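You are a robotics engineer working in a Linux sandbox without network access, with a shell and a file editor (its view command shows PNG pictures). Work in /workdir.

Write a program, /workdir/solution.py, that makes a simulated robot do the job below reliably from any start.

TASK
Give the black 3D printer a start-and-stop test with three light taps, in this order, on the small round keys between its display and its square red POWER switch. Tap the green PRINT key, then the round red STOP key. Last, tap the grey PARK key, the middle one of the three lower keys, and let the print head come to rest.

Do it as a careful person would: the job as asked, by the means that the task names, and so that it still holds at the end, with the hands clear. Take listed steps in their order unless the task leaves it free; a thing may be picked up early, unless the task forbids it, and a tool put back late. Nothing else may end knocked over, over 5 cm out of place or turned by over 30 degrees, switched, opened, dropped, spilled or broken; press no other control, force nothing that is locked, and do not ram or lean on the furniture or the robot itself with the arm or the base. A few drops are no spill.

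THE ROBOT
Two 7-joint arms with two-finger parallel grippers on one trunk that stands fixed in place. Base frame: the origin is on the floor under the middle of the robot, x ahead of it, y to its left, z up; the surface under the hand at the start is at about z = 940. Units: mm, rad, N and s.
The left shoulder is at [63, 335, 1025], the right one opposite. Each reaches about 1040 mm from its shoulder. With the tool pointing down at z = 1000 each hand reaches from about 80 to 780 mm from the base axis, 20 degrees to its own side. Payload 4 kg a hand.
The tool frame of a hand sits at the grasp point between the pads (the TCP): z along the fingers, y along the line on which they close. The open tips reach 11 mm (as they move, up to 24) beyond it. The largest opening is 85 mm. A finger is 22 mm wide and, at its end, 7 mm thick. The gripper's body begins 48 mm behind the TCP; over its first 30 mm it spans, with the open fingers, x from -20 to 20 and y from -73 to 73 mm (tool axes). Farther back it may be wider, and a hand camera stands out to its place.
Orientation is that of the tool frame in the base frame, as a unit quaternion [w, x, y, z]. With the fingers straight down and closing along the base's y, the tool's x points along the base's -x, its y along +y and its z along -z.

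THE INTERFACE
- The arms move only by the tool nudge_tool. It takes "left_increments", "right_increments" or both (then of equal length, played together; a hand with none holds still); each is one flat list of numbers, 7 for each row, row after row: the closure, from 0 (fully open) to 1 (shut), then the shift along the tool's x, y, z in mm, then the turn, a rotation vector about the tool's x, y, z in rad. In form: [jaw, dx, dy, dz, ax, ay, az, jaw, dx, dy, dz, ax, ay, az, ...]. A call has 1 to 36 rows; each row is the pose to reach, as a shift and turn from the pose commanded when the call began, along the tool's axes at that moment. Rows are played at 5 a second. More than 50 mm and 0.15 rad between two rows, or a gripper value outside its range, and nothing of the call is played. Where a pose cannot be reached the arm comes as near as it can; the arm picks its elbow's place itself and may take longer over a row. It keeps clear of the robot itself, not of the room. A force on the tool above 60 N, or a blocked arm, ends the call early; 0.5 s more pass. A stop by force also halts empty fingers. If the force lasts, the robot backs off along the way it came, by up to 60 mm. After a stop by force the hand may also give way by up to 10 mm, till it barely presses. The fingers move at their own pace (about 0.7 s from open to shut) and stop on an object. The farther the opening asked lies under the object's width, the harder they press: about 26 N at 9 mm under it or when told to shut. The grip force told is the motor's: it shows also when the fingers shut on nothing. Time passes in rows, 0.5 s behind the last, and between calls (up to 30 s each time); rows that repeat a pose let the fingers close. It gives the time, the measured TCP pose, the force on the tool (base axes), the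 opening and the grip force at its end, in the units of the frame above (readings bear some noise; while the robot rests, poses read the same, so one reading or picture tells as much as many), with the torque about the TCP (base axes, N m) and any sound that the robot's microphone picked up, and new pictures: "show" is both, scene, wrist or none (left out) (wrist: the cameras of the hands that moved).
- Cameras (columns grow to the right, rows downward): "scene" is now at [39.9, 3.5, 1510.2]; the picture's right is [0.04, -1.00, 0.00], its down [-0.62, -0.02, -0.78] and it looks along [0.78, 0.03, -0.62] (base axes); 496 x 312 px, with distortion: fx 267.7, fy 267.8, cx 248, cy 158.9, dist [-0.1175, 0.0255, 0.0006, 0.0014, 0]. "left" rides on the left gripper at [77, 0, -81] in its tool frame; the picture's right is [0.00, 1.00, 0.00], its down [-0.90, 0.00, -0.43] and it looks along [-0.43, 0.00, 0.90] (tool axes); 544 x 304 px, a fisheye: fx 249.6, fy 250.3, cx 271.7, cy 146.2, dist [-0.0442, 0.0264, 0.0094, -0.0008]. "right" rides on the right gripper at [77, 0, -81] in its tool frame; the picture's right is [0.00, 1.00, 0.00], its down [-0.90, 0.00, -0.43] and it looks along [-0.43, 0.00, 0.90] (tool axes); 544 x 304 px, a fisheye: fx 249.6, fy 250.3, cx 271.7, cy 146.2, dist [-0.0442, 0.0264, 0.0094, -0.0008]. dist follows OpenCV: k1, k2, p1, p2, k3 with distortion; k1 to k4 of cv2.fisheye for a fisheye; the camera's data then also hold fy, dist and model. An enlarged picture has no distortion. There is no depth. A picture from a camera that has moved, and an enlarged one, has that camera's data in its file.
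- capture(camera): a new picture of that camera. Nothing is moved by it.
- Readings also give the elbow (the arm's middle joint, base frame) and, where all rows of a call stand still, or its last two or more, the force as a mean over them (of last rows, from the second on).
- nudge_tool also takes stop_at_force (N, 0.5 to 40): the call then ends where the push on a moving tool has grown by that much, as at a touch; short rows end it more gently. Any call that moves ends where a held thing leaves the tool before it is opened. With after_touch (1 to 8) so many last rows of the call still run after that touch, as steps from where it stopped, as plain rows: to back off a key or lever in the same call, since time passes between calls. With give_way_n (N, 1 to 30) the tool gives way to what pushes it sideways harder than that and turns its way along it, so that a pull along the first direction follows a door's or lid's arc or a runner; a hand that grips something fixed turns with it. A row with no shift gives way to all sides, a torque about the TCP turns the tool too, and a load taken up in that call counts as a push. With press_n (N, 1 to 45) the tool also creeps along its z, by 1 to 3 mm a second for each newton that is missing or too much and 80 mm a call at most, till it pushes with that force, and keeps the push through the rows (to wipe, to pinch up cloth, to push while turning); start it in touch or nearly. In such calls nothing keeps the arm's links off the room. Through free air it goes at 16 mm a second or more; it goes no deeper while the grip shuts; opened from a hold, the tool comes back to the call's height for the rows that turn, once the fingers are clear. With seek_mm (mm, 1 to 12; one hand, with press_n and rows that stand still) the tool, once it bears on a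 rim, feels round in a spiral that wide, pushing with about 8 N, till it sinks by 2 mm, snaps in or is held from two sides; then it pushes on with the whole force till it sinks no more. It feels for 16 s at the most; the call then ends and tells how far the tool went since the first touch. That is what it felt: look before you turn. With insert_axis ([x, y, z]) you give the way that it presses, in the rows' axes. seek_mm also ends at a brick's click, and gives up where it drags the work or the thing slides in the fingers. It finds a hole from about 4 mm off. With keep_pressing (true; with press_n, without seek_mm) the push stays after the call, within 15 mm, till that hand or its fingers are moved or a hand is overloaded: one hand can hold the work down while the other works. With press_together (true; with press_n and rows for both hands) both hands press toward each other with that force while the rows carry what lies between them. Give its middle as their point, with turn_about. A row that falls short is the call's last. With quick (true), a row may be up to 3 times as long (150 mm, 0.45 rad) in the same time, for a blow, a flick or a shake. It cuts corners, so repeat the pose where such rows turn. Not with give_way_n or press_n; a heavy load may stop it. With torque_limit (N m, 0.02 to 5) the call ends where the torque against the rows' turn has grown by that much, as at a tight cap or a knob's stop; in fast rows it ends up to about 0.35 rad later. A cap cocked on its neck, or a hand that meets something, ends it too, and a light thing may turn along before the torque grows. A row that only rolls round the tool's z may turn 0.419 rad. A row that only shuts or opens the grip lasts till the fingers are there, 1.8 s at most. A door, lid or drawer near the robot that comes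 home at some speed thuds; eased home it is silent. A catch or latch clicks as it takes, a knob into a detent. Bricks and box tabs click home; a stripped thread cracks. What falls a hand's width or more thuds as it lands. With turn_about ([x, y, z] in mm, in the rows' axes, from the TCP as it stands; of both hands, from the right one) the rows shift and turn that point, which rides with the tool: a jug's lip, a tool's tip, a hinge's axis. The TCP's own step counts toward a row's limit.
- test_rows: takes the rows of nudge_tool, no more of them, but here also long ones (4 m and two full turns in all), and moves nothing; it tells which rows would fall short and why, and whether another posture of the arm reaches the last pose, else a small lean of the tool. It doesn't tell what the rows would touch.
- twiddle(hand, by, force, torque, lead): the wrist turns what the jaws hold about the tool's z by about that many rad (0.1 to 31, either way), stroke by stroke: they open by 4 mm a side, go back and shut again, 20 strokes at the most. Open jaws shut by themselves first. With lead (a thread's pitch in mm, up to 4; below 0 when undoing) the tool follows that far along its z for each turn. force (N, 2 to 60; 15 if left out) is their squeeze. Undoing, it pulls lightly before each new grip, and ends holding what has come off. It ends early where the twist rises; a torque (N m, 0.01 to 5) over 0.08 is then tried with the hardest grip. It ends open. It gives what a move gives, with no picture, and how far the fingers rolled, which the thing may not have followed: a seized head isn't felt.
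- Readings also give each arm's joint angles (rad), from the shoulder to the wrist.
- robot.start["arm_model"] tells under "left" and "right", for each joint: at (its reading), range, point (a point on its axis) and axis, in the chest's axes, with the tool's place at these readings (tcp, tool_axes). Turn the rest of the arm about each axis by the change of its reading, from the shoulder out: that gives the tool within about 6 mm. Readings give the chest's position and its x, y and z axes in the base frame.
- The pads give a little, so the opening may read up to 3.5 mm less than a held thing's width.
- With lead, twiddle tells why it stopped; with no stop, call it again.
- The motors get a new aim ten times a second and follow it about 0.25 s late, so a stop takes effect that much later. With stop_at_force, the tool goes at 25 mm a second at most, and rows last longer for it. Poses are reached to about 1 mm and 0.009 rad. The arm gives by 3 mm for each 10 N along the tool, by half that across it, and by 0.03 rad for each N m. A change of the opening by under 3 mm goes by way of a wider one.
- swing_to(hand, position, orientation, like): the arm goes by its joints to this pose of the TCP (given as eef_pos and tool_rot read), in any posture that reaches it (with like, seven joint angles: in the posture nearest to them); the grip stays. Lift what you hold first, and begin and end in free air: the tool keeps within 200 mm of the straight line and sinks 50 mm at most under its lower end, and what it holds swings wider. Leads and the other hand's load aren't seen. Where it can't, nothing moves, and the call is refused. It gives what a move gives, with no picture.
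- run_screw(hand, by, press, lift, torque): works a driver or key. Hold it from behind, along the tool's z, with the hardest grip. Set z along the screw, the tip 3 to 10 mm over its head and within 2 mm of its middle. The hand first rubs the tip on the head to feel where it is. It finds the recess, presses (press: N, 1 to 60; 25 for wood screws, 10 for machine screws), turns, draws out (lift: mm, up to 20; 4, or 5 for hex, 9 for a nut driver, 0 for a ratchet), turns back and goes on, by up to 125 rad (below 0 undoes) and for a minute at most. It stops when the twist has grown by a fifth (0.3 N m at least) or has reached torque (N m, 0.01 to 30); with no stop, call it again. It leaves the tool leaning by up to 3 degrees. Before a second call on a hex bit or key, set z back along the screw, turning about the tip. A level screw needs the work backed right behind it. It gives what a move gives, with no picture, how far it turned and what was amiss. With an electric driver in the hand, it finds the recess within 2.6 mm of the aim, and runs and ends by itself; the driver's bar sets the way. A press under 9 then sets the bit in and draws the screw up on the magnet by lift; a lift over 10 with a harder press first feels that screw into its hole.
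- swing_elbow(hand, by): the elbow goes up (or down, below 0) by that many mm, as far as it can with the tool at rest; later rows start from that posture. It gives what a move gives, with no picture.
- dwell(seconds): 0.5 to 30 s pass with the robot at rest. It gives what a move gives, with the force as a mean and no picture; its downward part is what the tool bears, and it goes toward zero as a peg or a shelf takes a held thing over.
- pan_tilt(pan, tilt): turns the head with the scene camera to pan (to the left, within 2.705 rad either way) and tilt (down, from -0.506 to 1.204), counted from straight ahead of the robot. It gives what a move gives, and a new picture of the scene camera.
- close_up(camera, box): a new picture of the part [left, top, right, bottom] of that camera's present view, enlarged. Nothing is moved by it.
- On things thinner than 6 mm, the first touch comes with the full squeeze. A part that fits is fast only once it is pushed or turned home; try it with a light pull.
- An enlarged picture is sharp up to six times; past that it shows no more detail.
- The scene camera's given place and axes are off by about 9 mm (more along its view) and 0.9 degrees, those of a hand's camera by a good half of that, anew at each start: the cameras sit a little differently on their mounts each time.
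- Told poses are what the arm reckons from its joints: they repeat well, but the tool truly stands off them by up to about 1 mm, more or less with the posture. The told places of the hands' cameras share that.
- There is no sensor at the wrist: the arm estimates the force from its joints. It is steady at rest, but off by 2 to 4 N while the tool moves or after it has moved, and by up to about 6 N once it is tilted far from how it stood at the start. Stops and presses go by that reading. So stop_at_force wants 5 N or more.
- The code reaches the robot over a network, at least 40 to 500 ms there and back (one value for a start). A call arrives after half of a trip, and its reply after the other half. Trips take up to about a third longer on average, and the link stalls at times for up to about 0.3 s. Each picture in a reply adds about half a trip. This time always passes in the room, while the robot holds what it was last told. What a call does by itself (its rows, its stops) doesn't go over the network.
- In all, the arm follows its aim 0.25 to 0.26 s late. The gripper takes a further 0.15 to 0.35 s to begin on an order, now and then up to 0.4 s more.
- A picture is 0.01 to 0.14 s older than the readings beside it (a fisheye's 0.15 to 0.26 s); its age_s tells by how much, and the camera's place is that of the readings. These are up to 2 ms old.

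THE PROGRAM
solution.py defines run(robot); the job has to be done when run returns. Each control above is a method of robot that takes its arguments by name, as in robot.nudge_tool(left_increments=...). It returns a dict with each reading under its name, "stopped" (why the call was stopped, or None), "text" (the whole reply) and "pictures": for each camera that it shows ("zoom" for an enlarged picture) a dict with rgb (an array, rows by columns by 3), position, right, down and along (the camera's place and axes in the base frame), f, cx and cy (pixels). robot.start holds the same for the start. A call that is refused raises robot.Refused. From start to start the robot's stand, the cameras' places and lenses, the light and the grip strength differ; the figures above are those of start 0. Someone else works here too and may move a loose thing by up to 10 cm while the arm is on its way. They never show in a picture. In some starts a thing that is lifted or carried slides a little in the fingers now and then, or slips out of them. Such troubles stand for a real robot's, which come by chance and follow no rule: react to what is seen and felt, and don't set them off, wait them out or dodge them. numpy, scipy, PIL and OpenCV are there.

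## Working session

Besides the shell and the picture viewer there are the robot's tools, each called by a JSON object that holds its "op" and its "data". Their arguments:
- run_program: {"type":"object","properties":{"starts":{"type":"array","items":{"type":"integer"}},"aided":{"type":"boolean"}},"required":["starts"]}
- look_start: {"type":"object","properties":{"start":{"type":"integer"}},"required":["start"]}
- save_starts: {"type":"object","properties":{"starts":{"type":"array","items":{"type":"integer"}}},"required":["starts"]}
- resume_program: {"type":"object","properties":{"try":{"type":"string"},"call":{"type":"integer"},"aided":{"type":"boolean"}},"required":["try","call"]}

Start 0 reads:
t: 0.0
left_eef_pos: [334.1, 173.3, 1221.8]
left_tool_rot: [-0.001, 0.0, 1.0, 0.001]
left_wrist_force: [0.0, 0.0, 0.0]
left_ft_torque: [0.0, 0.0, 0.0]
left_finger_gap: 85.3
left_finger_force: 0.0
left_joint angles: [0.503, 0.033, -0.012, 1.26, 0.0, 1.85, 2.625]
left_elbow: [75.0, 327.8, 1444.9]
right_eef_pos: [356.0, -121.2, 1222.4]
right_tool_rot: [0.0, -0.001, 1.0, 0.0]
right_wrist_force: [0.0, 0.0, 0.0]
right_ft_torque: [0.0, 0.0, 0.0]
right_finger_gap: 85.3
right_finger_force: 0.1
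right_joint angles: [0.592, 0.147, -0.026, 1.133, 0.003, 1.862, 2.527]
right_elbow: [113.9, -299.9, 1441.0]
chest position: [-0.0, 0.2, 1024.7]
chest axes: [[1.0, 0.0, 0.0], [0.0, 1.0, 0.0], [0.0, 0.0, 1.0]]
head pan, tilt: [0.037, 0.674]
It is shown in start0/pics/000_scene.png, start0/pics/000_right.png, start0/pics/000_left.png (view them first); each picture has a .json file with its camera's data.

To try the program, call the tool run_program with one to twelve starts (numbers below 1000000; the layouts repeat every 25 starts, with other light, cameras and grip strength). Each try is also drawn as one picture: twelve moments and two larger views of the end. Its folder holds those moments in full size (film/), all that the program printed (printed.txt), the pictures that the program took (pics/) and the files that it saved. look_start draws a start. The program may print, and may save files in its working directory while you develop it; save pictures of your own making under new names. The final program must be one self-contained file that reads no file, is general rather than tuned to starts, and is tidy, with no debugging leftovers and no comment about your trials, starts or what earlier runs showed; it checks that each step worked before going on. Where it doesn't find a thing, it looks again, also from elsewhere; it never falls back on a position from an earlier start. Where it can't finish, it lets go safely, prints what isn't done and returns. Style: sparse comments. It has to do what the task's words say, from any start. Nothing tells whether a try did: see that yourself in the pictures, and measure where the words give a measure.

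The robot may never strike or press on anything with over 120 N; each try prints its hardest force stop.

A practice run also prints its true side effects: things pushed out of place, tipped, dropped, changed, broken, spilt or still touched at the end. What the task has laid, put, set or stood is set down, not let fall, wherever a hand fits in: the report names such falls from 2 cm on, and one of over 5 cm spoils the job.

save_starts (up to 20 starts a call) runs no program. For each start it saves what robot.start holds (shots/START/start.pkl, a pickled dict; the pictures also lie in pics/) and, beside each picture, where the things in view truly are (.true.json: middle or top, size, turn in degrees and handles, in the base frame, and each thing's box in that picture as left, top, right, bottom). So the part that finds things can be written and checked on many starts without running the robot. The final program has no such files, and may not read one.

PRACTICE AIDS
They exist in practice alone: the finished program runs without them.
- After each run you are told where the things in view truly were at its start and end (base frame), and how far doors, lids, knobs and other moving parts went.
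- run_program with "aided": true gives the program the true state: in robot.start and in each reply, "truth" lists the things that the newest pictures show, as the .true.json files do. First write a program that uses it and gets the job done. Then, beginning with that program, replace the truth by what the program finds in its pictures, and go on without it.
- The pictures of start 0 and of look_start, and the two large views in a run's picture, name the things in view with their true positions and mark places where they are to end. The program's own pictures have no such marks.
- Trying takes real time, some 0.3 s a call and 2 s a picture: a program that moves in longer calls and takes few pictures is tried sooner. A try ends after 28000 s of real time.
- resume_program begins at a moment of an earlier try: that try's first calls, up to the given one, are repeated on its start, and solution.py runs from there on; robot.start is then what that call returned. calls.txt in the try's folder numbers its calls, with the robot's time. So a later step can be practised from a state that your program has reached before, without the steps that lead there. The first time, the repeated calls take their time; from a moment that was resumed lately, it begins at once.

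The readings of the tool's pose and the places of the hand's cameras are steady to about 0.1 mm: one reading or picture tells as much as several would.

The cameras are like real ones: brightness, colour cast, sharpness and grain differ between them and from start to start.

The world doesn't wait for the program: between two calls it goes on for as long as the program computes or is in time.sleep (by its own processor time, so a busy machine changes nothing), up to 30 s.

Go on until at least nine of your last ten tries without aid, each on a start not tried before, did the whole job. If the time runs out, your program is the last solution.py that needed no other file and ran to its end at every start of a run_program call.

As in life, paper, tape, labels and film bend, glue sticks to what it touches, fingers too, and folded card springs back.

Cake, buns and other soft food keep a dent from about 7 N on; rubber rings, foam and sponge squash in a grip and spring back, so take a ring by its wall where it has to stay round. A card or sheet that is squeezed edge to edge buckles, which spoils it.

```bash
cd /workdir; ls -laR . | head -50; cat start0/pics/*.json
```

```text
.:
total 16
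drwxr-xr-x  4 agent agent 4096 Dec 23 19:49 .
drwxr-xr-x 22 root  root  4096 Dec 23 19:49 ..
drwxr-xr-x  2 agent agent 4096 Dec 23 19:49 pics
drwxr-xr-x  3 agent agent 4096 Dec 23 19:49 start0

./pics:
total 8
drwxr-xr-x 2 agent agent 4096 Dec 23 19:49 .
drwxr-xr-x 4 agent agent 4096 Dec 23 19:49 ..

./start0:
total 12
drwxr-xr-x 3 agent agent 4096 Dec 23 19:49 .
drwxr-xr-x 4 agent agent 4096 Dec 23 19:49 ..
drwxr-xr-x 2 agent agent 4096 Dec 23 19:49 pics

./start0/pics:
total 712
drwxr-xr-x 2 agent agent   4096 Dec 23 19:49 .
drwxr-xr-x 3 agent agent   4096 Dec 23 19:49 ..
-rw-r--r-- 1 agent agent    271 Jan  1  1970 000_left.json
-rw-r--r-- 1 agent agent 241406 Jan  1  1970 000_left.png
-rw-r--r-- 1 agent agent    270 Jan  1  1970 000_right.json
-rw-r--r-- 1 agent agent 253155 Jan  1  1970 000_right.png
-rw-r--r-- 1 agent agent    270 Jan  1  1970 000_scene.json
-rw-r--r-- 1 agent agent 212300 Jan  1  1970 000_scene.png
{"position": [257.4, 174.1, 1303.4], "right": [-0.0007, 1.0, 0.0021], "down": [0.9027, -0.0003, 0.4301], "along": [0.4301, 0.0022, -0.9027], "f": 249.6, "cx": 271.7, "cy": 146.2, "fy": 250.3, "dist": [-0.0442, 0.0264, 0.0094, -0.0008], "model": "fisheye", "age_s": 0.212}{"position": [279.3, -120.5, 1303.0], "right": [-0.0015, 1.0, 0.0008], "down": [0.9023, 0.001, 0.4311], "along": [0.4311, 0.0014, -0.9023], "f": 249.6, "cx": 271.7, "cy": 146.2, "fy": 250.3, "dist": [-0.0442, 0.0264, 0.0094, -0.0008], "model": "fisheye", "age_s": 0.234}{"position": [39.9, 3.5, 1510.2], "right": [0.0362, -0.9993, 0.0], "down": [-0.6232, -0.0226, -0.7818], "along": [0.7813, 0.0283, -0.6236], "f": 267.7, "cx": 248.0, "cy": 158.9, "fy": 267.8, "dist": [-0.1175, 0.0255, 0.0006, 0.0014, 0], "model": "radial", "age_s": 0.05}
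```

View /workdir/start0/pics/000_scene.png

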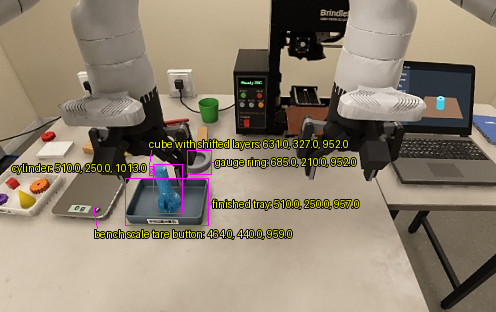

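View /workdir/start0/pics/000_right.png

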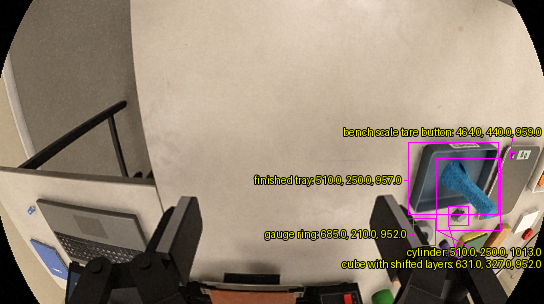

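View /workdir/start0/pics/000_left.png

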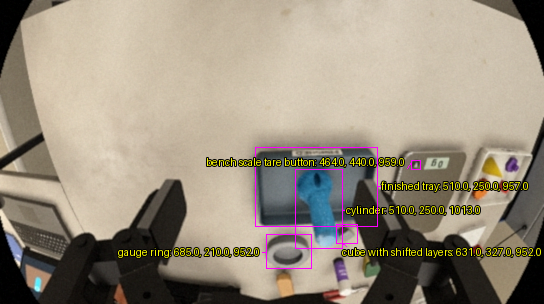

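{"op": "save_starts", "data": {"starts": [0,1,2,3,4,5,6,7,8,9,10,11,12]}}

```text
shots/0: start.pkl, pics/000_scene.true.json, pics/000_right.true.json, pics/000_left.true.json
shots/1: start.pkl, pics/000_scene.true.json, pics/000_right.true.json, pics/000_left.true.json
shots/2: start.pkl, pics/000_scene.true.json, pics/000_right.true.json, pics/000_left.true.json
shots/3: start.pkl, pics/000_scene.true.json, pics/000_right.true.json, pics/000_left.true.json
shots/4: start.pkl, pics/000_scene.true.json, pics/000_right.true.json, pics/000_left.true.json
shots/5: start.pkl, pics/000_scene.true.json, pics/000_right.true.json, pics/000_left.true.json
shots/6: start.pkl, pics/000_scene.true.json, pics/000_right.true.json, pics/000_left.true.json
shots/7: start.pkl, pics/000_scene.true.json, pics/000_right.true.json, pics/000_left.true.json
shots/8: start.pkl, pics/000_scene.true.json, pics/000_right.true.json, pics/000_left.true.json
shots/9: start.pkl, pics/000_scene.true.json, pics/000_right.true.json, pics/000_left.true.json
shots/10: start.pkl, pics/000_scene.true.json, pics/000_right.true.json, pics/000_left.true.json
shots/11: start.pkl, pics/000_scene.true.json, pics/000_right.true.json, pics/000_left.true.json
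shots/12: start.pkl, pics/000_scene.true.json, pics/000_right.true.json, pics/000_left.true.json
```

```bash
cd /workdir; ls -R shots | head -40; cat shots/0/pics/*scene*.true.json; python3 -c "
import pickle
d=pickle.load(open('shots/0/start.pkl','rb'))
for k,v in d.items():
    if k!='pictures': print(k,':',v)
for k,v in d['pictures'].items(): print(k,{a:(b if a!='rgb' else b.shape) for a,b in v.items()})
"; nproc; python3 -c "import cv2,scipy,numpy;print(cv2.__version__,scipy.__version__,numpy.__version__)"
```

```text
shots:
0
1
10
11
12
2
3
4
5
6
7
8
9

shots/0:
pics
start.pkl

shots/0/pics:
000_left.json
000_left.png
000_left.true.json
000_right.json
000_right.png
000_right.true.json
000_scene.json
000_scene.png
000_scene.true.json

shots/1:
pics
start.pkl

shots/1/pics:
000_left.json
000_left.png
000_left.true.json
000_right.json
000_right.png
{"time_s": 0.0, "things": [{"name": "cylinder", "centre": [510.0, 250.0, 1013.0], "size": [63.0, 63.0, 138.0], "yaw": 90.0, "tilt": 0, "foot_top_z": [944.0, 1082.0], "box": [153, 164, 182, 213]}, {"name": "finished tray", "centre": [510.0, 250.0, 957.0], "size": [200.0, 140.0, 35.0], "yaw": 92.0, "tilt": 0, "foot_top_z": [940.0, 975.0], "box": [125, 178, 208, 225]}, {"name": "bench scale tare button", "centre": [464.0, 440.0, 959.0], "handles": [[464.0, 440.0, 961.0]], "moves": "slides", "axis": [0.0, 0.0, -1.0], "now": -0.0, "shut_open": [0.0, 2.0], "box": [94, 207, 101, 213]}, {"name": "cube with shifted layers", "centre": [631.0, 327.0, 952.0], "size": [33.0, 27.0, 25.0], "yaw": 136.0, "tilt": 0, "foot_top_z": [940.0, 965.0], "box": [149, 166, 154, 175]}, {"name": "gauge ring", "centre": [685.0, 210.0, 952.0], "size": [94.0, 94.0, 24.0], "yaw": 90.0, "tilt": 0, "foot_top_z": [940.0, 964.0], "box": [187, 150, 211, 174]}]}stopped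 : None
text : t: 0.0
left_eef_pos: [334.1, 173.3, 1221.8]
left_tool_rot: [-0.001, 0.0, 1.0, 0.001]
left_wrist_force: [0.0, 0.0, 0.0]
left_ft_torque: [0.0, 0.0, 0.0]
left_finger_gap: 85.3
left_finger_force: 0.0
left_joint angles: [0.503, 0.033, -0.012, 1.26, 0.0, 1.85, 2.625]
left_elbow: [75.0, 327.8, 1444.9]
right_eef_pos: [356.0, -121.2, 1222.4]
right_tool_rot: [0.0, -0.001, 1.0, 0.0]
right_wrist_force: [0.0, 0.0, 0.0]
right_ft_torque: [0.0, 0.0, 0.0]
right_finger_gap: 85.3
right_finger_force: 0.1
right_joint angles: [0.592, 0.147, -0.026, 1.133, 0.003, 1.862, 2.527]
right_elbow: [113.9, -299.9, 1441.0]
chest position: [-0.0, 0.2, 1024.7]
chest axes: [[1.0, 0.0, 0.0], [0.0, 1.0, 0.0], [0.0, 0.0, 1.0]]
head pan, tilt: [0.037, 0.674]
t : 0.0
left_eef_pos : [334.1, 173.3, 1221.8]
left_tool_rot : [-0.001, 0.0, 1.0, 0.001]
left_wrist_force : [0.0, 0.0, 0.0]
left_ft_torque : [0.0, 0.0, 0.0]
left_finger_gap : 85.3
left_finger_force : 0.0
left_joint angles : [0.503, 0.033, -0.012, 1.26, 0.0, 1.85, 2.625]
left_elbow : [75.0, 327.8, 1444.9]
right_eef_pos : [356.0, -121.2, 1222.4]
right_tool_rot : [0.0, -0.001, 1.0, 0.0]
right_wrist_force : [0.0, 0.0, 0.0]
right_ft_torque : [0.0, 0.0, 0.0]
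right_finger_gap : 85.3
right_finger_force : 0.1
right_joint angles : [0.592, 0.147, -0.026, 1.133, 0.003, 1.862, 2.527]
right_elbow : [113.9, -299.9, 1441.0]
chest position : [-0.0, 0.2, 1024.7]
chest axes : [[1.0, 0.0, 0.0], [0.0, 1.0, 0.0], [0.0, 0.0, 1.0]]
head pan, tilt : [0.037, 0.674]
arm_model : {'left': {'at': [0.50318, 0.03316, -0.01274, 1.26065, 0.00087, 1.84918, 2.62567], 'range': [[-3.05433, 3.05433], [-2.19911, 2.19911], [-3.05433, 3.05433], [0.03491, 2.53073], [-3.05433, 3.05433], [-2.04204, 2.04204], [-3.05433, 3.05433]], 'point': [[60.0, 330.0, -128.4], [62.6, 334.7, 0.0], [71.8, 336.9, 210.3], [74.7, 328.0, 420.5], [246.0, 223.6, 477.5], [334.5, 173.2, 506.5], [334.3, 173.2, 339.1]], 'axis': [[0.0, 0.0, -1.0], [0.4822, 0.8761, 0.0], [0.029, -0.016, 0.9995], [0.4934, 0.8698, -0.0004], [0.8367, -0.4745, 0.2735], [0.4932, 0.8699, 0.0004], [-0.001, 0.001, -1.0]], 'slides': [False, False, False, False, False, False, False], 'tcp': [334.1, 173.3, 197.0], 'tool_axes': [[-1.0, -0.0001, 0.001], [-0.0001, 1.0, 0.001], [-0.001, 0.001, -1.0]]}, 'right': {'at': [0.59079, 0.14661, -0.02566, 1.13202, 0.00436, 1.86279, 2.52776], 'range': [[-3.05433, 3.05433], [-2.19911, 2.19911], [-3.05433, 3.05433], [0.03491, 2.53073], [-3.05433, 3.05433], [-2.04204, 2.04204], [-3.05433, 3.05433]], 'point': [[60.0, -330.0, -128.4], [63.0, -334.5, 0.0], [92.1, -322.6, 208.1], [113.9, -300.3, 416.3], [273.2, -180.0, 476.4], [356.0, -121.3, 506.9], [356.0, -121.2, 339.4]], 'axis': [[0.0, 0.0, 1.0], [-0.557, 0.8305, 0.0], [-0.1213, -0.0813, -0.9893], [-0.5779, 0.8161, 0.0037], [-0.7821, -0.5525, -0.2881], [-0.5769, 0.8168, -0.0004], [-0.0005, 0.0002, 1.0]], 'slides': [False, False, False, False, False, False, False], 'tcp': [356.0, -121.2, 197.4], 'tool_axes': [[-1.0, -0.001, -0.0005], [-0.001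, 1.0, -0.0002], [0.0005, -0.0002, -1.0]]}}
scene {'position': array([  39.9,    3.5, 1510.2]), 'right': array([ 0.0362, -0.9993,  0.    ]), 'down': array([-0.6232, -0.0226, -0.7818]), 'along': array([ 0.7813,  0.0283, -0.6236]), 'f': 267.7, 'cx': 248.0, 'cy': 158.9, 'fy': 267.8, 'dist': array([-0.1175,  0.0255,  0.0006,  0.0014,  0.    ]), 'model': 'radial', 'age_s': 0.05, 'rgb': (312, 496, 3)}
right {'position': array([ 279.3, -120.5, 1303. ]), 'right': array([-1.5e-03,  1.0e+00,  8.0e-04]), 'down': array([0.9023, 0.001 , 0.4311]), 'along': array([ 0.4311,  0.0014, -0.9023]), 'f': 249.6, 'cx': 271.7, 'cy': 146.2, 'fy': 250.3, 'dist': array([-0.0442,  0.0264,  0.0094, -0.0008]), 'model': 'fisheye', 'age_s': 0.234, 'rgb': (304, 544, 3)}
left {'position': array([ 257.4,  174.1, 1303.4]), 'right': array([-7.0e-04,  1.0e+00,  2.1e-03]), 'down': array([ 9.027e-01, -3.000e-04,  4.301e-01]), 'along': array([ 0.4301,  0.0022, -0.9027]), 'f': 249.6, 'cx': 271.7, 'cy': 146.2, 'fy': 250.3, 'dist': array([-0.0442,  0.0264,  0.0094, -0.0008]), 'model': 'fisheye', 'age_s': 0.212, 'rgb': (304, 544, 3)}
2
4.12.0 1.16.1 2.3.5
```

```bash
cd /workdir; cat > mont.py <<'E'
import sys,pickle,numpy as np,cv2
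ims=[]
for s in range(12):
    d=pickle.load(open(f'shots/{s}/start.pkl','rb'))
    im=d['pictures']['scene']['rgb'][:,:,::-1].copy()
    cv2.putText(im,str(s),(5,300),0,0.8,(0,0,255),2)
    ims.append(im)
    print(s,d['left_eef_pos'],d['right_eef_pos'],d['chest position'],d['head pan, tilt'],d['pictures']['scene']['position'])
cv2.imwrite('m.png',np.vstack([np.hstack(ims[i:i+3]) for i in range(0,12,3)]))
E
python3 mont.py; for i in 1 2 3 4 5 6; do python3 -c "
import json
for t in json.load(open('shots/$i/pics/000_scene.true.json'))['things']: print($i,t['name'],t['centre'],t.get('size'),t.get('yaw'))"; done
```

```text
0 [334.1, 173.3, 1221.8] [356.0, -121.2, 1222.4] [-0.0, 0.2, 1024.7] [0.037, 0.674] [  39.9    3.5 1510.2]
1 [340.0, 161.1, 1222.1] [350.3, -137.1, 1222.6] [0.3, 0.0, 1024.7] [0.264, 0.602] [  39.5   25.7 1517.2]
2 [357.9, 115.1, 1221.8] [347.5, -143.9, 1221.9] [0.1, 0.1, 1024.7] [0.017, 0.707] [  38.4    1.6 1507.1]
3 [328.7, 183.0, 1222.2] [349.4, -139.3, 1222.3] [0.0, -0.0, 1024.7] [-0.22, 0.51] [  43.5  -22.2 1526.5]
4 [359.0, 111.2, 1222.1] [344.5, -150.6, 1222.0] [0.1, 0.0, 1024.8] [0.246, 0.45] [  44.3   25.2 1532.6]
5 [347.1, 145.4, 1221.9] [349.5, -139.1, 1222.1] [-0.1, 0.0, 1024.9] [0.356, 0.805] [  27.7   31.1 1498.1]
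6 [352.5, 131.2, 1222.0] [353.5, -128.1, 1222.4] [-0.1, -0.2, 1024.8] [0.298, 0.335] [  44.7   30.9 1544.7]
7 [347.9, 143.0, 1221.8] [352.3, -134.3, 1221.7] [0.1, 0.0, 1024.8] [0.209, 0.693] [  36.9   19.8 1508.3]
8 [335.2, 171.0, 1221.9] [346.9, -144.9, 1221.5] [0.1, 0.2, 1024.8] [-0.012, 0.703] [ 3.8600e+01 -1.1000e+00  1.5074e+03]
9 [335.6, 170.5, 1221.6] [353.0, -129.8, 1222.0] [-0.0, 0.1, 1024.8] [0.084, 0.469] [  46.7    8.6 1530.7]
10 [350.7, 134.8, 1222.0] [343.7, -153.5, 1223.1] [-0.0, -0.1, 1024.7] [0.145, 0.6] [  41.9   14.2 1517.4]
11 [332.6, 175.6, 1222.1] [347.6, -144.2, 1221.8] [0.1, -0.0, 1024.7] [-0.272, 0.422] [  44.2  -28.  1535.5]
1 printer print key [881.0, 14.0, 1112.0] None None
1 printer stop key [881.0, -38.0, 1112.0] None None
1 printer park key [881.0, -12.0, 1078.0] None None
1 cylinder [560.0, 200.0, 1013.0] [63.0, 63.0, 138.0] 90.0
1 finished tray [560.0, 200.0, 957.0] [200.0, 140.0, 35.0] 92.0
1 bench scale tare button [514.0, 390.0, 959.0] None None
2 cylinder [510.0, 200.0, 1013.0] [63.0, 63.0, 138.0] 90.0
2 finished tray [510.0, 200.0, 957.0] [200.0, 140.0, 35.0] 92.0
2 bench scale tare button [464.0, 390.0, 959.0] None None
2 cube with shifted layers [631.0, 277.0, 952.0] [33.0, 27.0, 25.0] 136.0
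2 gauge ring [685.0, 160.0, 952.0] [94.0, 94.0, 24.0] 90.0
3 cylinder [510.0, 250.0, 1013.0] [63.0, 63.0, 138.0] 90.0
3 finished tray [510.0, 250.0, 957.0] [200.0, 140.0, 35.0] 92.0
3 bench scale tare button [464.0, 440.0, 959.0] None None
3 cube with shifted layers [631.0, 327.0, 952.0] [33.0, 27.0, 25.0] 136.0
3 gauge ring [685.0, 210.0, 952.0] [94.0, 94.0, 24.0] 90.0
4 printer park key [881.0, -12.0, 1078.0] None None
4 cylinder [560.0, 200.0, 1013.0] [63.0, 63.0, 138.0] 90.0
4 finished tray [560.0, 200.0, 957.0] [200.0, 140.0, 35.0] 92.0
4 bench scale tare button [514.0, 390.0, 959.0] None None
5 cylinder [510.0, 200.0, 1013.0] [63.0, 63.0, 138.0] 90.0
5 finished tray [510.0, 200.0, 957.0] [200.0, 140.0, 35.0] 92.0
5 bench scale tare button [464.0, 390.0, 959.0] None None
5 cube with shifted layers [631.0, 277.0, 952.0] [33.0, 27.0, 25.0] 136.0
5 gauge ring [685.0, 160.0, 952.0] [94.0, 94.0, 24.0] 90.0
6 printer park key [831.0, 38.0, 1078.0] None None
6 cylinder [510.0, 250.0, 1013.0] [63.0, 63.0, 138.0] 90.0
6 finished tray [510.0, 250.0, 957.0] [200.0, 140.0, 35.0] 92.0
6 bench scale tare button [464.0, 440.0, 959.0] None None
6 cube with shifted layers [631.0, 327.0, 952.0] [33.0, 27.0, 25.0] 136.0
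6 gauge ring [685.0, 210.0, 952.0] [94.0, 94.0, 24.0] 90.0
```

View /workdir/m.png

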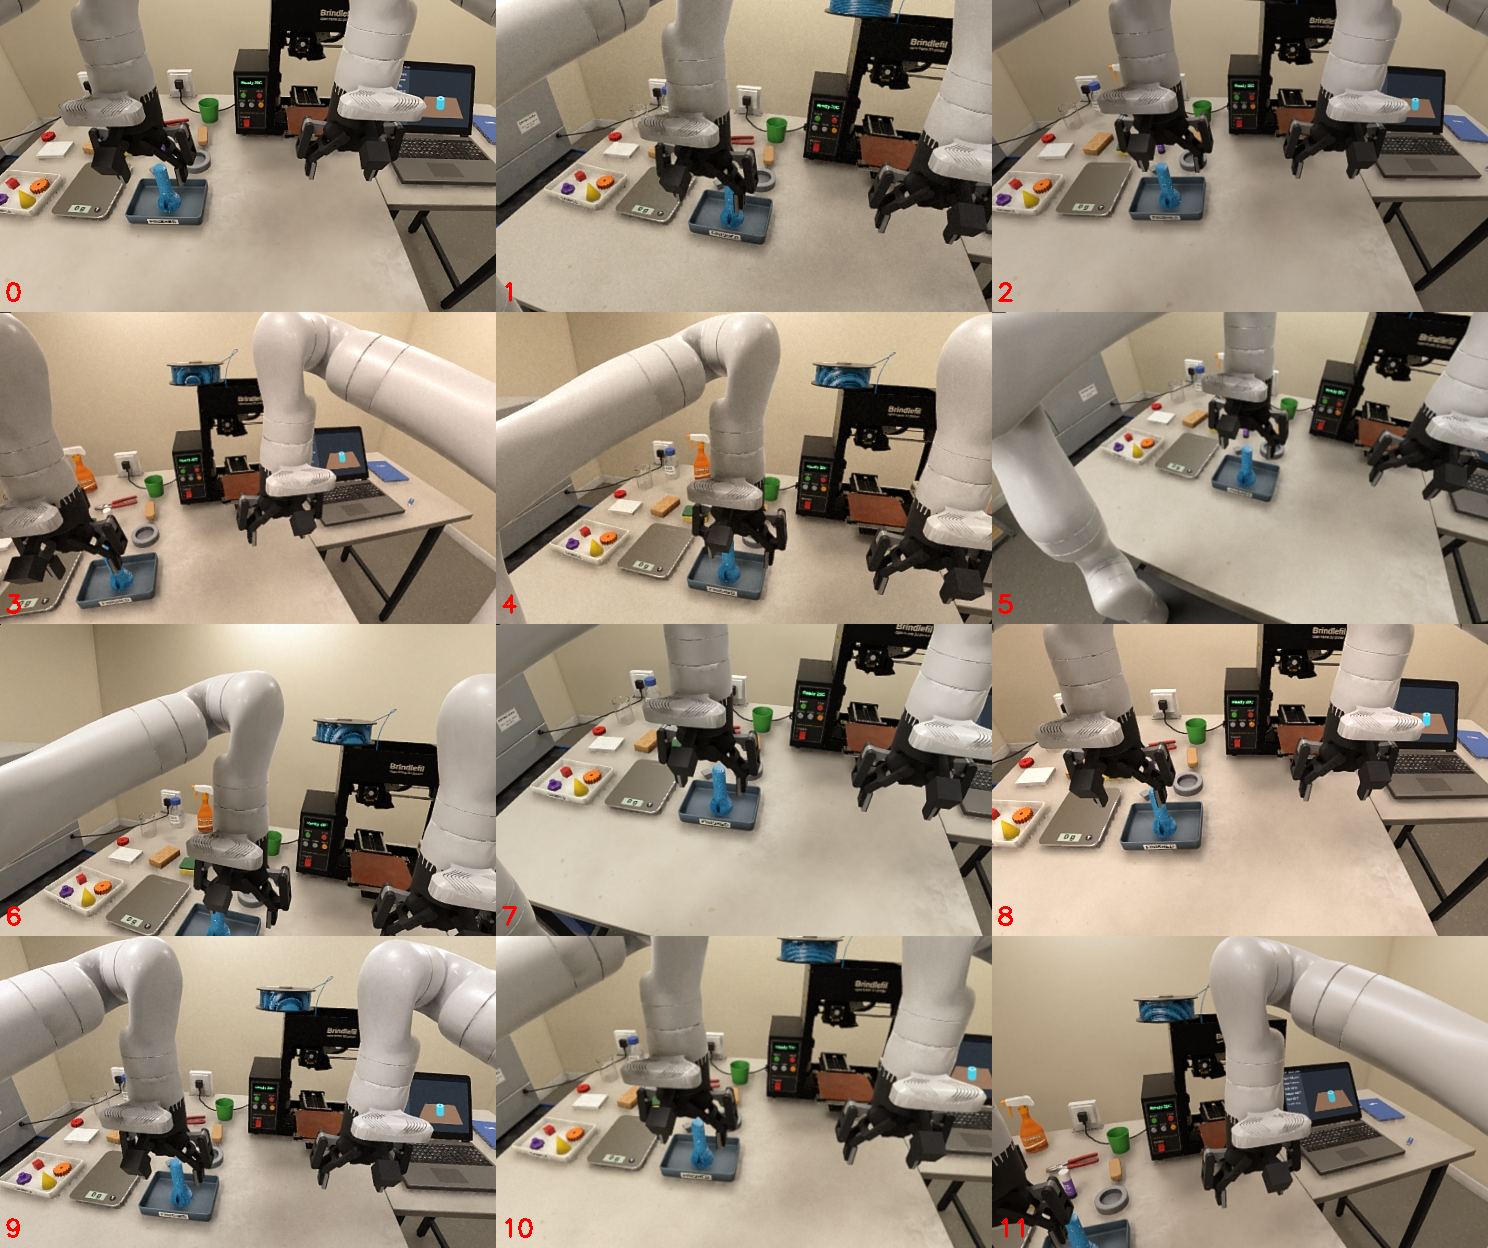

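{"op": "save_starts", "data": {"starts": [13,14,15,16,17,18,19,20,21,22,23,24]}}

```text
shots/13: start.pkl, pics/000_scene.true.json, pics/000_right.true.json, pics/000_left.true.json
shots/14: start.pkl, pics/000_scene.true.json, pics/000_right.true.json, pics/000_left.true.json
shots/15: start.pkl, pics/000_scene.true.json, pics/000_right.true.json, pics/000_left.true.json
shots/16: start.pkl, pics/000_scene.true.json, pics/000_right.true.json, pics/000_left.true.json
shots/17: start.pkl, pics/000_scene.true.json, pics/000_right.true.json, pics/000_left.true.json
shots/18: start.pkl, pics/000_scene.true.json, pics/000_right.true.json, pics/000_left.true.json
shots/19: start.pkl, pics/000_scene.true.json, pics/000_right.true.json, pics/000_left.true.json
shots/20: start.pkl, pics/000_scene.true.json, pics/000_right.true.json, pics/000_left.true.json
shots/21: start.pkl, pics/000_scene.true.json, pics/000_right.true.json, pics/000_left.true.json
shots/22: start.pkl, pics/000_scene.true.json, pics/000_right.true.json, pics/000_left.true.json
shots/23: start.pkl, pics/000_scene.true.json, pics/000_right.true.json, pics/000_left.true.json
shots/24: start.pkl, pics/000_scene.true.json, pics/000_right.true.json, pics/000_left.true.json
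```

```bash
cd /workdir; cat shots/1/pics/000_scene.true.json; echo; for i in $(seq 0 24); do python3 -c "
import json
for t in json.load(open('shots/$i/pics/000_scene.true.json'))['things']:
  if 'printer' in t['name'] or 'tray' in t['name']: print($i,t['name'],t['centre'],t.get('size'),t.get('yaw'),t.get('axis'))"; done
cat > solution.py <<'E'
import numpy as np
def run(robot):
    print(robot.start['truth'] if 'truth' in robot.start else '')
    r=robot.pan_tilt(pan=0.0,tilt=0.5)
    print(r['text'])
    r=robot.close_up(camera='scene',box=[200,110,300,190])
    print(r['text']); print({k:v for k,v in r['pictures']['zoom'].items() if k!='rgb'}, r['pictures']['zoom']['rgb'].shape)
    print(r.get('truth'))
    r=robot.close_up(camera='scene',box=[170,20,370,220])
    print(r['text']); print({k:v for k,v in r['pictures']['zoom'].items() if k!='rgb'}, r['pictures']['zoom']['rgb'].shape)
E
```

```text
{"time_s": 0.0, "things": [{"name": "printer print key", "centre": [881.0, 14.0, 1112.0], "handles": [[877.0, 14.0, 1112.0]], "moves": "slides", "axis": [1.0, 0.0, 0.0], "now": -0.0, "shut_open": [0.0, 3.0], "box": [319, 116, 324, 121]}, {"name": "printer stop key", "centre": [881.0, -38.0, 1112.0], "handles": [[877.0, -38.0, 1112.0]], "moves": "slides", "axis": [1.0, 0.0, 0.0], "now": -0.0, "shut_open": [0.0, 3.0], "box": [336, 118, 341, 123]}, {"name": "printer park key", "centre": [881.0, -12.0, 1078.0], "handles": [[877.0, -12.0, 1078.0]], "moves": "slides", "axis": [1.0, 0.0, 0.0], "now": -0.0, "shut_open": [0.0, 3.0], "box": [326, 126, 331, 131]}, {"name": "cylinder", "centre": [560.0, 200.0, 1013.0], "size": [63.0, 63.0, 138.0], "yaw": 90.0, "tilt": 0, "foot_top_z": [944.0, 1082.0], "box": [224, 186, 248, 228]}, {"name": "finished tray", "centre": [560.0, 200.0, 957.0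], "size": [200.0, 140.0, 35.0], "yaw": 92.0, "tilt": 0, "foot_top_z": [940.0, 975.0], "box": [192, 189, 277, 245]}, {"name": "bench scale tare button", "centre": [514.0, 390.0, 959.0], "handles": [[514.0, 390.0, 961.0]], "moves": "slides", "axis": [0.0, 0.0, -1.0], "now": -0.0, "shut_open": [0.0, 2.0], "box": [161, 211, 168, 216]}]}
0 finished tray [510.0, 250.0, 957.0] [200.0, 140.0, 35.0] 92.0 None
1 printer print key [881.0, 14.0, 1112.0] None None [1.0, 0.0, 0.0]
1 printer stop key [881.0, -38.0, 1112.0] None None [1.0, 0.0, 0.0]
1 printer park key [881.0, -12.0, 1078.0] None None [1.0, 0.0, 0.0]
1 finished tray [560.0, 200.0, 957.0] [200.0, 140.0, 35.0] 92.0 None
2 finished tray [510.0, 200.0, 957.0] [200.0, 140.0, 35.0] 92.0 None
3 finished tray [510.0, 250.0, 957.0] [200.0, 140.0, 35.0] 92.0 None
4 printer park key [881.0, -12.0, 1078.0] None None [1.0, 0.0, 0.0]
4 finished tray [560.0, 200.0, 957.0] [200.0, 140.0, 35.0] 92.0 None
5 finished tray [510.0, 200.0, 957.0] [200.0, 140.0, 35.0] 92.0 None
6 printer park key [831.0, 38.0, 1078.0] None None [1.0, 0.0, 0.0]
6 finished tray [510.0, 250.0, 957.0] [200.0, 140.0, 35.0] 92.0 None
7 printer print key [881.0, 14.0, 1112.0] None None [1.0, 0.0, 0.0]
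7 printer stop key [881.0, -38.0, 1112.0] None None [1.0, 0.0, 0.0]
7 finished tray [560.0, 200.0, 957.0] [200.0, 140.0, 35.0] 92.0 None
8 finished tray [510.0, 200.0, 957.0] [200.0, 140.0, 35.0] 92.0 None
9 finished tray [510.0, 250.0, 957.0] [200.0, 140.0, 35.0] 92.0 None
10 finished tray [560.0, 200.0, 957.0] [200.0, 140.0, 35.0] 92.0 None
11 printer print key [831.0, 14.0, 1112.0] None None [1.0, 0.0, 0.0]
11 finished tray [510.0, 200.0, 957.0] [200.0, 140.0, 35.0] 92.0 None
12 finished tray [510.0, 250.0, 957.0] [200.0, 140.0, 35.0] 92.0 None
13 finished tray [560.0, 200.0, 957.0] [200.0, 140.0, 35.0] 92.0 None
14 finished tray [510.0, 200.0, 957.0] [200.0, 140.0, 35.0] 92.0 None
15 printer print key [831.0, 14.0, 1112.0] None None [1.0, 0.0, 0.0]
15 printer stop key [831.0, -38.0, 1112.0] None None [1.0, 0.0, 0.0]
15 finished tray [510.0, 200.0, 957.0] [200.0, 140.0, 35.0] 92.0 None
16 finished tray [510.0, 200.0, 957.0] [200.0, 140.0, 35.0] 92.0 None
17 printer print key [831.0, 14.0, 1112.0] None None [1.0, 0.0, 0.0]
17 printer park key [831.0, -12.0, 1078.0] None None [1.0, 0.0, 0.0]
17 finished tray [510.0, 200.0, 957.0] [200.0, 140.0, 35.0] 92.0 None
18 printer print key [831.0, 14.0, 1112.0] None None [1.0, 0.0, 0.0]
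18 printer stop key [831.0, -38.0, 1112.0] None None [1.0, 0.0, 0.0]
18 printer park key [831.0, -12.0, 1078.0] None None [1.0, 0.0, 0.0]
18 finished tray [510.0, 200.0, 957.0] [200.0, 140.0, 35.0] 92.0 None
19 printer stop key [831.0, -38.0, 1112.0] None None [1.0, 0.0, 0.0]
19 printer park key [831.0, -12.0, 1078.0] None None [1.0, 0.0, 0.0]
19 finished tray [510.0, 200.0, 957.0] [200.0, 140.0, 35.0] 92.0 None
20 printer park key [831.0, -12.0, 1078.0] None None [1.0, 0.0, 0.0]
20 finished tray [510.0, 200.0, 957.0] [200.0, 140.0, 35.0] 92.0 None
21 printer park key [831.0, -12.0, 1078.0] None None [1.0, 0.0, 0.0]
21 finished tray [510.0, 200.0, 957.0] [200.0, 140.0, 35.0] 92.0 None
22 printer print key [831.0, 14.0, 1112.0] None None [1.0, 0.0, 0.0]
22 printer stop key [831.0, -38.0, 1112.0] None None [1.0, 0.0, 0.0]
22 printer park key [831.0, -12.0, 1078.0] None None [1.0, 0.0, 0.0]
22 finished tray [510.0, 200.0, 957.0] [200.0, 140.0, 35.0] 92.0 None
23 printer park key [831.0, -12.0, 1078.0] None None [1.0, 0.0, 0.0]
23 finished tray [510.0, 200.0, 957.0] [200.0, 140.0, 35.0] 92.0 None
24 printer stop key [831.0, -38.0, 1112.0] None None [1.0, 0.0, 0.0]
24 printer park key [831.0, -12.0, 1078.0] None None [1.0, 0.0, 0.0]
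24 finished tray [510.0, 200.0, 957.0] [200.0, 140.0, 35.0] 92.0 None
```

{"op": "run_program", "data": {"starts": [0], "aided": true}}

```text
start 0: the program ran to its end; ended at 2 s after 3 calls; force stops 0; side effects: none; picture: runs/003_start0/film.png
truly, at the start (base frame, mm): cylinder middle [510.0, 250.0, 1013.0], turned 90.0 degrees; finished tray middle [510.0, 250.0, 957.0], turned 92.0 degrees; bench scale tare button middle [464.0, 440.0, 959.0], slid to -0.0 (shut 0.0, open 2.0); cube with shifted layers middle [631.0, 327.0, 952.0], turned 136.0 degrees; gauge ring middle [685.0, 210.0, 952.0], turned 90.0 degrees
truly, at the end (base frame, mm): printer print key middle [831.0, 64.0, 1112.0], slid to -0.0 (shut 0.0, open 3.0); printer stop key middle [831.0, 12.0, 1112.0], slid to -0.0 (shut 0.0, open 3.0); printer park key middle [831.0, 38.0, 1078.0], slid to -0.0 (shut 0.0, open 3.0); cylinder middle [510.0, 250.0, 1013.0], turned 90.0 degrees; finished tray middle [510.0, 250.0, 957.0], turned 92.0 degrees; bench scale tare button middle [464.0, 440.0, 959.0], slid to -0.0 (shut 0.0, open 2.0); cube with shifted layers middle [631.0, 327.0, 952.0], turned 136.0 degrees; gauge ring middle [685.0, 210.0, 952.0], turned 90.0 degrees
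truly, parts that move: bench scale tare button slides from 0 (shut) to 2 (open) mm: -0 at the start, -0 to -0 on the way, -0 at the end; printer print key slides from 0 (shut) to 3 (open) mm: -0 at the start, -0 to -0 on the way, -0 at the end; printer stop key slides from 0 (shut) to 3 (open) mm: -0 at the start, -0 to -0 on the way, -0 at the end; printer park key slides from 0 (shut) to 3 (open) mm: -0 at the start, -0 to -0 on the way, -0 at the end
.0
left_joint angles: [0.503, 0.033, -0.012, 1.26, 0.0, 1.85, 2.625]
left_elbow: [75.0, 327.8, 1444.9]
right_eef_pos: [356.0, -121.2, 1222.4]
right_tool_rot: [0.0, -0.001, 1.0, 0.0]
right_wrist_force: [0.1, 0.1, -0.2]
right_ft_torque: [-0.05, 0.01, -0.02]
right_finger_gap: 85.3
right_finger_force: 0.0
right_joint angles: [0.592, 0.147, -0.026, 1.133, 0.003, 1.862, 2.527]
right_elbow: [113.9, -299.9, 1441.0]
chest position: [-0.0, 0.2, 1024.7]
chest axes: [[1.0, 0.0, 0.0], [0.0, 1.0, 0.0], [0.0, 0.0, 1.0]]
head pan, tilt: [0.0, 0.499]
3.87 times; it has an f, cx and cy of its own
{'position': array([4.6200e+01, 1.0000e-01, 1.5276e+03]), 'right': array([ 6.e-04, -1.e+00,  0.e+00]), 'down': array([-4.785e-01, -3.000e-04, -8.781e-01]), 'along': array([ 8.781e-01,  6.000e-04, -4.785e-01]), 'f': 1035.5, 'cx': 240.3, 'cy': 190.5, 'age_s': 0.042} (312, 496, 3)
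[{'name': 'printer print key', 'centre': [831.0, 64.0, 1112.0], 'handles': [[827.0, 64.0, 1112.0]], 'moves': 'slides', 'axis': [1.0, 0.0, 0.0], 'now': -0.0, 'shut_open': [0.0, 3.0]}, {'name': 'printer stop key', 'centre': [831.0, 12.0, 1112.0], 'handles': [[827.0, 12.0, 1112.0]], 'moves': 'slides', 'axis': [1.0, 0.0, 0.0], 'now': -0.0, 'shut_open': [0.0, 3.0]}, {'name': 'printer park key', 'centre': [831.0, 38.0, 1078.0], 'handles': [[827.0, 38.0, 1078.0]], 'moves': 'slides', 'axis': [1.0, 0.0, 0.0], 'now': -0.0, 'shut_open': [0.0, 3.0]}, {'name': 'cylinder', 'centre': [510.0, 250.0, 1013.0], 'size': [63.0, 63.0, 138.0], 'yaw': 90.0, 'tilt': 0, 'foot_top_z': [944.0, 1082.0]}, {'name': 'finished tray', 'centre': [510.0, 250.0, 957.0], 'size': [200.0, 140.0, 35.0], 'yaw': 92.0, 'tilt': 0, 'foot_top_z': [940.0, 975.0]}, {'name': 'bench scale tare button', 'centre': [464.0, 440.0, 959.0], 'handles': [[464.0, 440.0, 961.0]], 'moves': 'slides', 'axis': [0.0, 0.0, -1.0], 'now': -0.0, 'shut_open': [0.0, 2.0]}, {'name': 'cube with shifted layers', 'centre': [631.0, 327.0, 952.0], 'size': [33.0, 27.0, 25.0], 'yaw': 136.0, 'tilt': 0, 'foot_top_z': [940.0, 965.0]}, {'name': 'gauge ring', 'centre': [685.0, 210.0, 952.0], 'size': [94.0, 94.0, 24.0], 'yaw': 90.0, 'tilt': 0, 'foot_top_z': [940.0, 964.0]}]
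1.48 times; it has an f, cx and cy of its own
{'position': array([4.6200e+01, 1.0000e-01, 1.5276e+03]), 'right': array([ 6.e-04, -1.e+00,  0.e+00]), 'down': array([-4.785e-01, -3.000e-04, -8.781e-01]), 'along': array([ 8.781e-01,  6.000e-04, -4.785e-01]), 'f': 397.5, 'cx': 212.9, 'cy': 218.2, 'age_s': 0.031} (312, 496, 3)
```

```bash
cd /workdir; ls -R runs/003_start0 | head -40; cat runs/003_start0/calls.txt
```

```text
runs/003_start0:
calls.txt
film
film.png
pics
printed.txt
solution.py

runs/003_start0/film:
00_0s.png
01_0s.png
02_0s.png
03_1s.png
04_1s.png
05_1s.png
06_1s.png
07_1s.png
08_1s.png
09_2s.png
10_2s.png
11_2s.png

runs/003_start0/pics:
000_left.json
000_left.png
000_right.json
000_right.png
000_scene.json
000_scene.png
001_scene.json
001_scene.png
002_zoom.json
002_zoom.png
003_zoom.json
003_zoom.png
1 1.2 s pan_tilt
2 1.5 s close_up
3 1.8 s close_up
```

View /workdir/runs/003_start0/film.png

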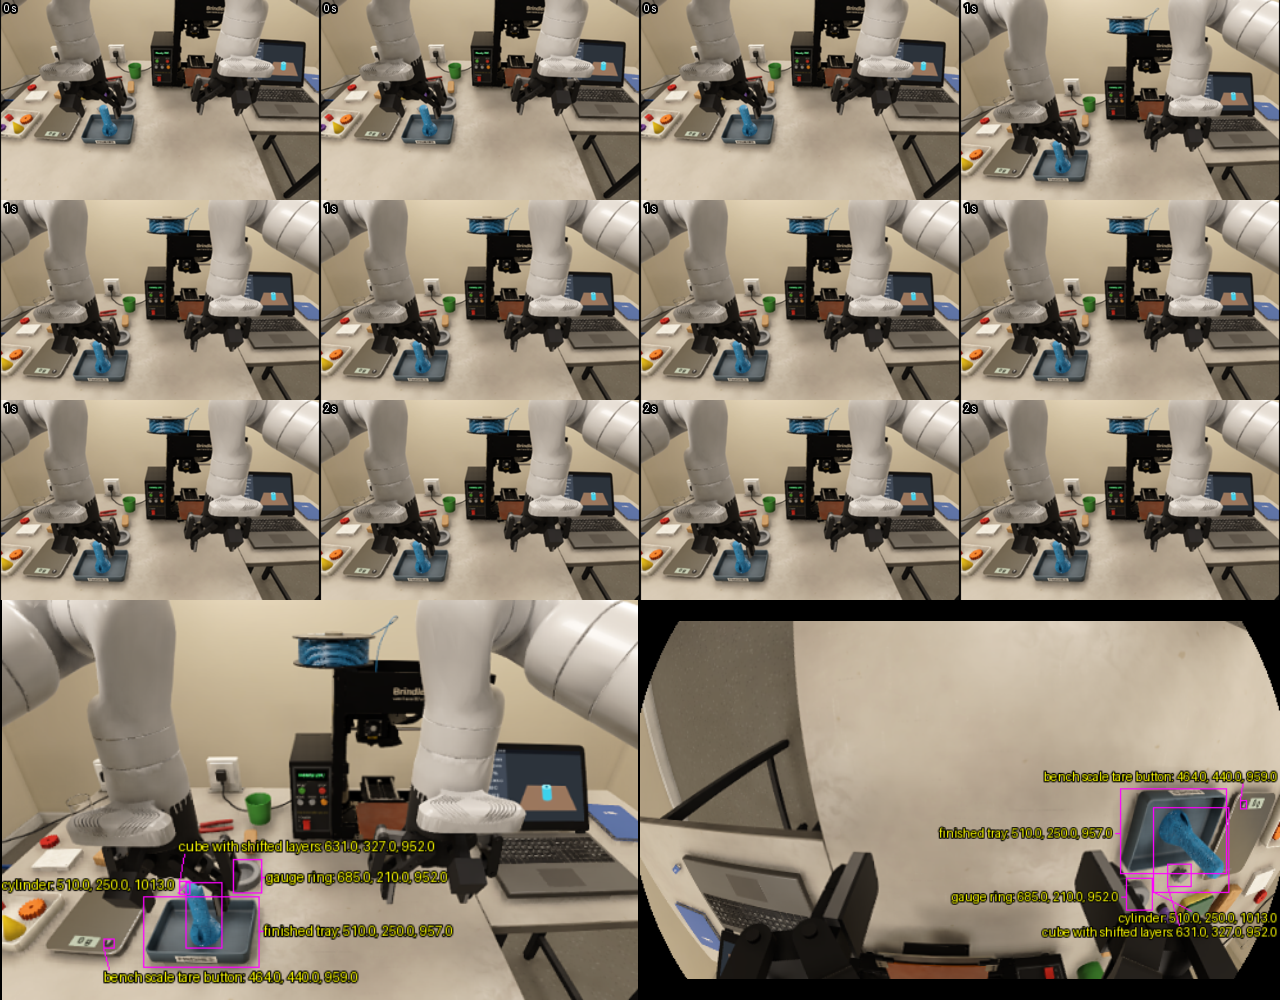

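```bash
cd /workdir; python3 -c "
import cv2,numpy as np
a=[cv2.resize(cv2.imread(f'runs/003_start0/pics/00{i}_zoom.png'),None,fx=2,fy=2,interpolation=cv2.INTER_CUBIC) for i in (2,3)]
cv2.imwrite('m.png',np.vstack(a))"
```

```text
(no output)
```

View /workdir/m.png

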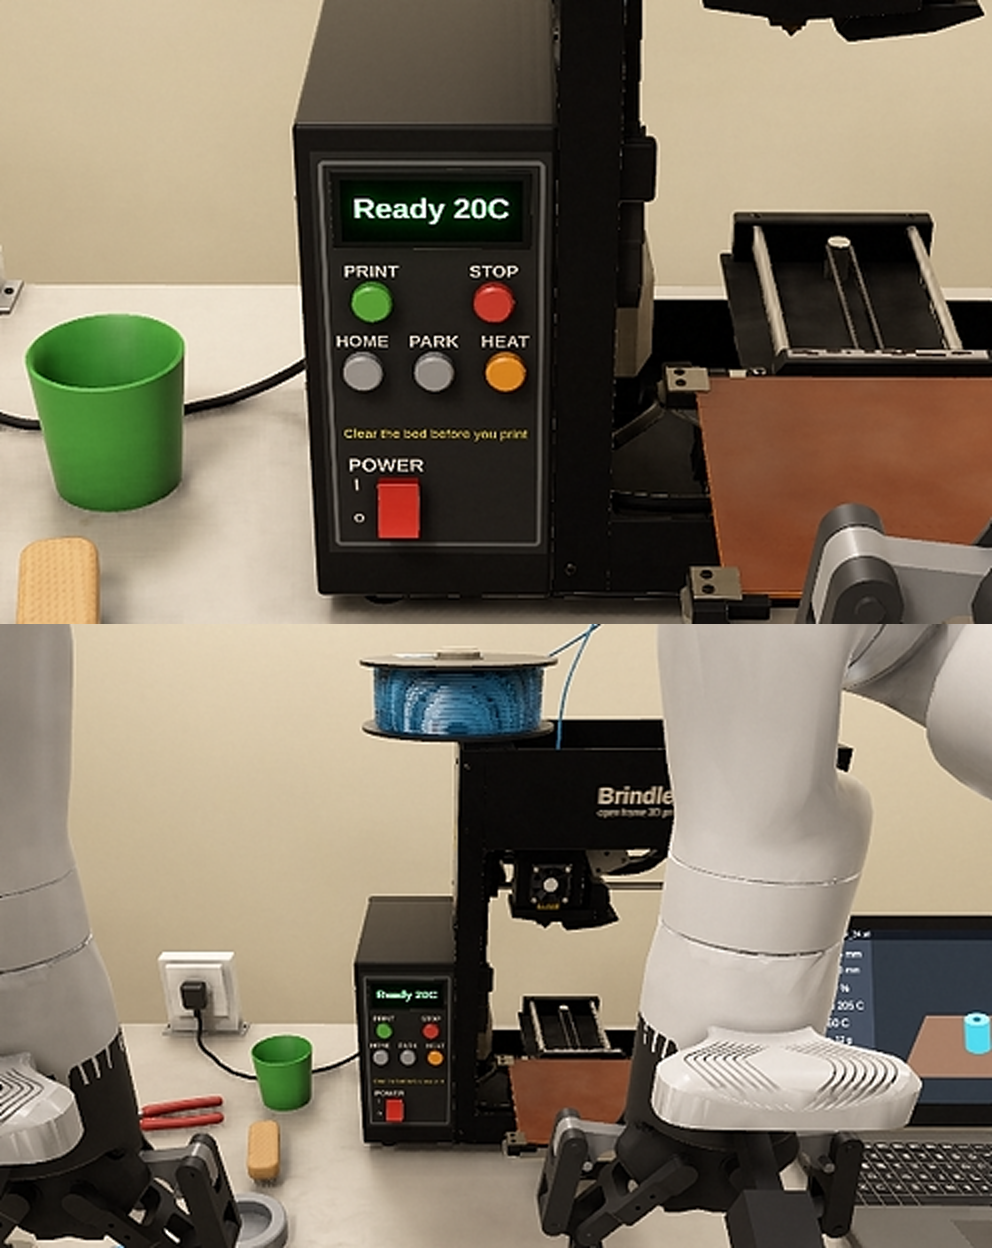

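```bash
cd /workdir; cat > solution.py <<'E'
import numpy as np
from scipy.spatial.transform import Rotation as Rot
np.set_printoptions(precision=2,suppress=True)
def pose(r,h):
    q=r[h+'_tool_rot']
    return np.array(r[h+'_eef_pos'],float),Rot.from_quat([q[1],q[2],q[3],q[0]]).as_matrix()
def aim(p):
    z=np.array([np.cos(p),0,-np.sin(p)]);x=np.array([np.sin(p),0,np.cos(p)])
    return np.column_stack([x,np.cross(z,x),z])
def rows(r,h,p,R,jaw,step=30,turn=0.12,n=None):
    p0,R0=pose(r,h)
    d=R0.T@(p-p0);w=Rot.from_matrix(R0.T@R).as_rotvec()
    n=n or int(max(1,np.ceil(np.linalg.norm(d)/step),np.ceil(np.linalg.norm(w)/turn)))
    return [float(v) for k in range(1,n+1) for v in [jaw,*(d*k/n),*(w*k/n)]]
def show(r,h='right'):
    print('t',r['t'],r[h+'_eef_pos'],r[h+'_tool_rot'],'F',r[h+'_wrist_force'],'gap',r[h+'_finger_gap'],r[h+'_joint angles'],r[h+'_elbow'],r['stopped'])
def run(robot):
    r=robot.pan_tilt(pan=0.0,tilt=0.5)
    r=robot.close_up(camera='scene',box=[200,110,300,190])
    K={t['name'].split()[1]:np.array(t['handles'][0]) for t in r['truth'] if 'printer' in t['name']}
    p,R=pose(r,'left')
    r=robot.nudge_tool(left_increments=rows(r,'left',np.array([300,380,1250.]),R,0));show(r,'left')
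    p,R=pose(r,'right')
    for k in range(2):
        R=R@Rot.from_rotvec([0,0,np.pi/2]).as_matrix()
        r=robot.nudge_tool(right_increments=rows(r,'right',p,R,1,turn=0.3),show='both');show(r)
    A=aim(np.radians(15))
    c=K['park']+[-150,0,50]
    rr=rows(r,'right',c,A,1)
    print(robot.test_rows(right_increments=rr)['text'])
    r=robot.nudge_tool(right_increments=rr,show='both');show(r)
    r=robot.close_up(camera='right',box=[172,40,372,200])
    print(r['text'])
E
```

```text
(no output)
```

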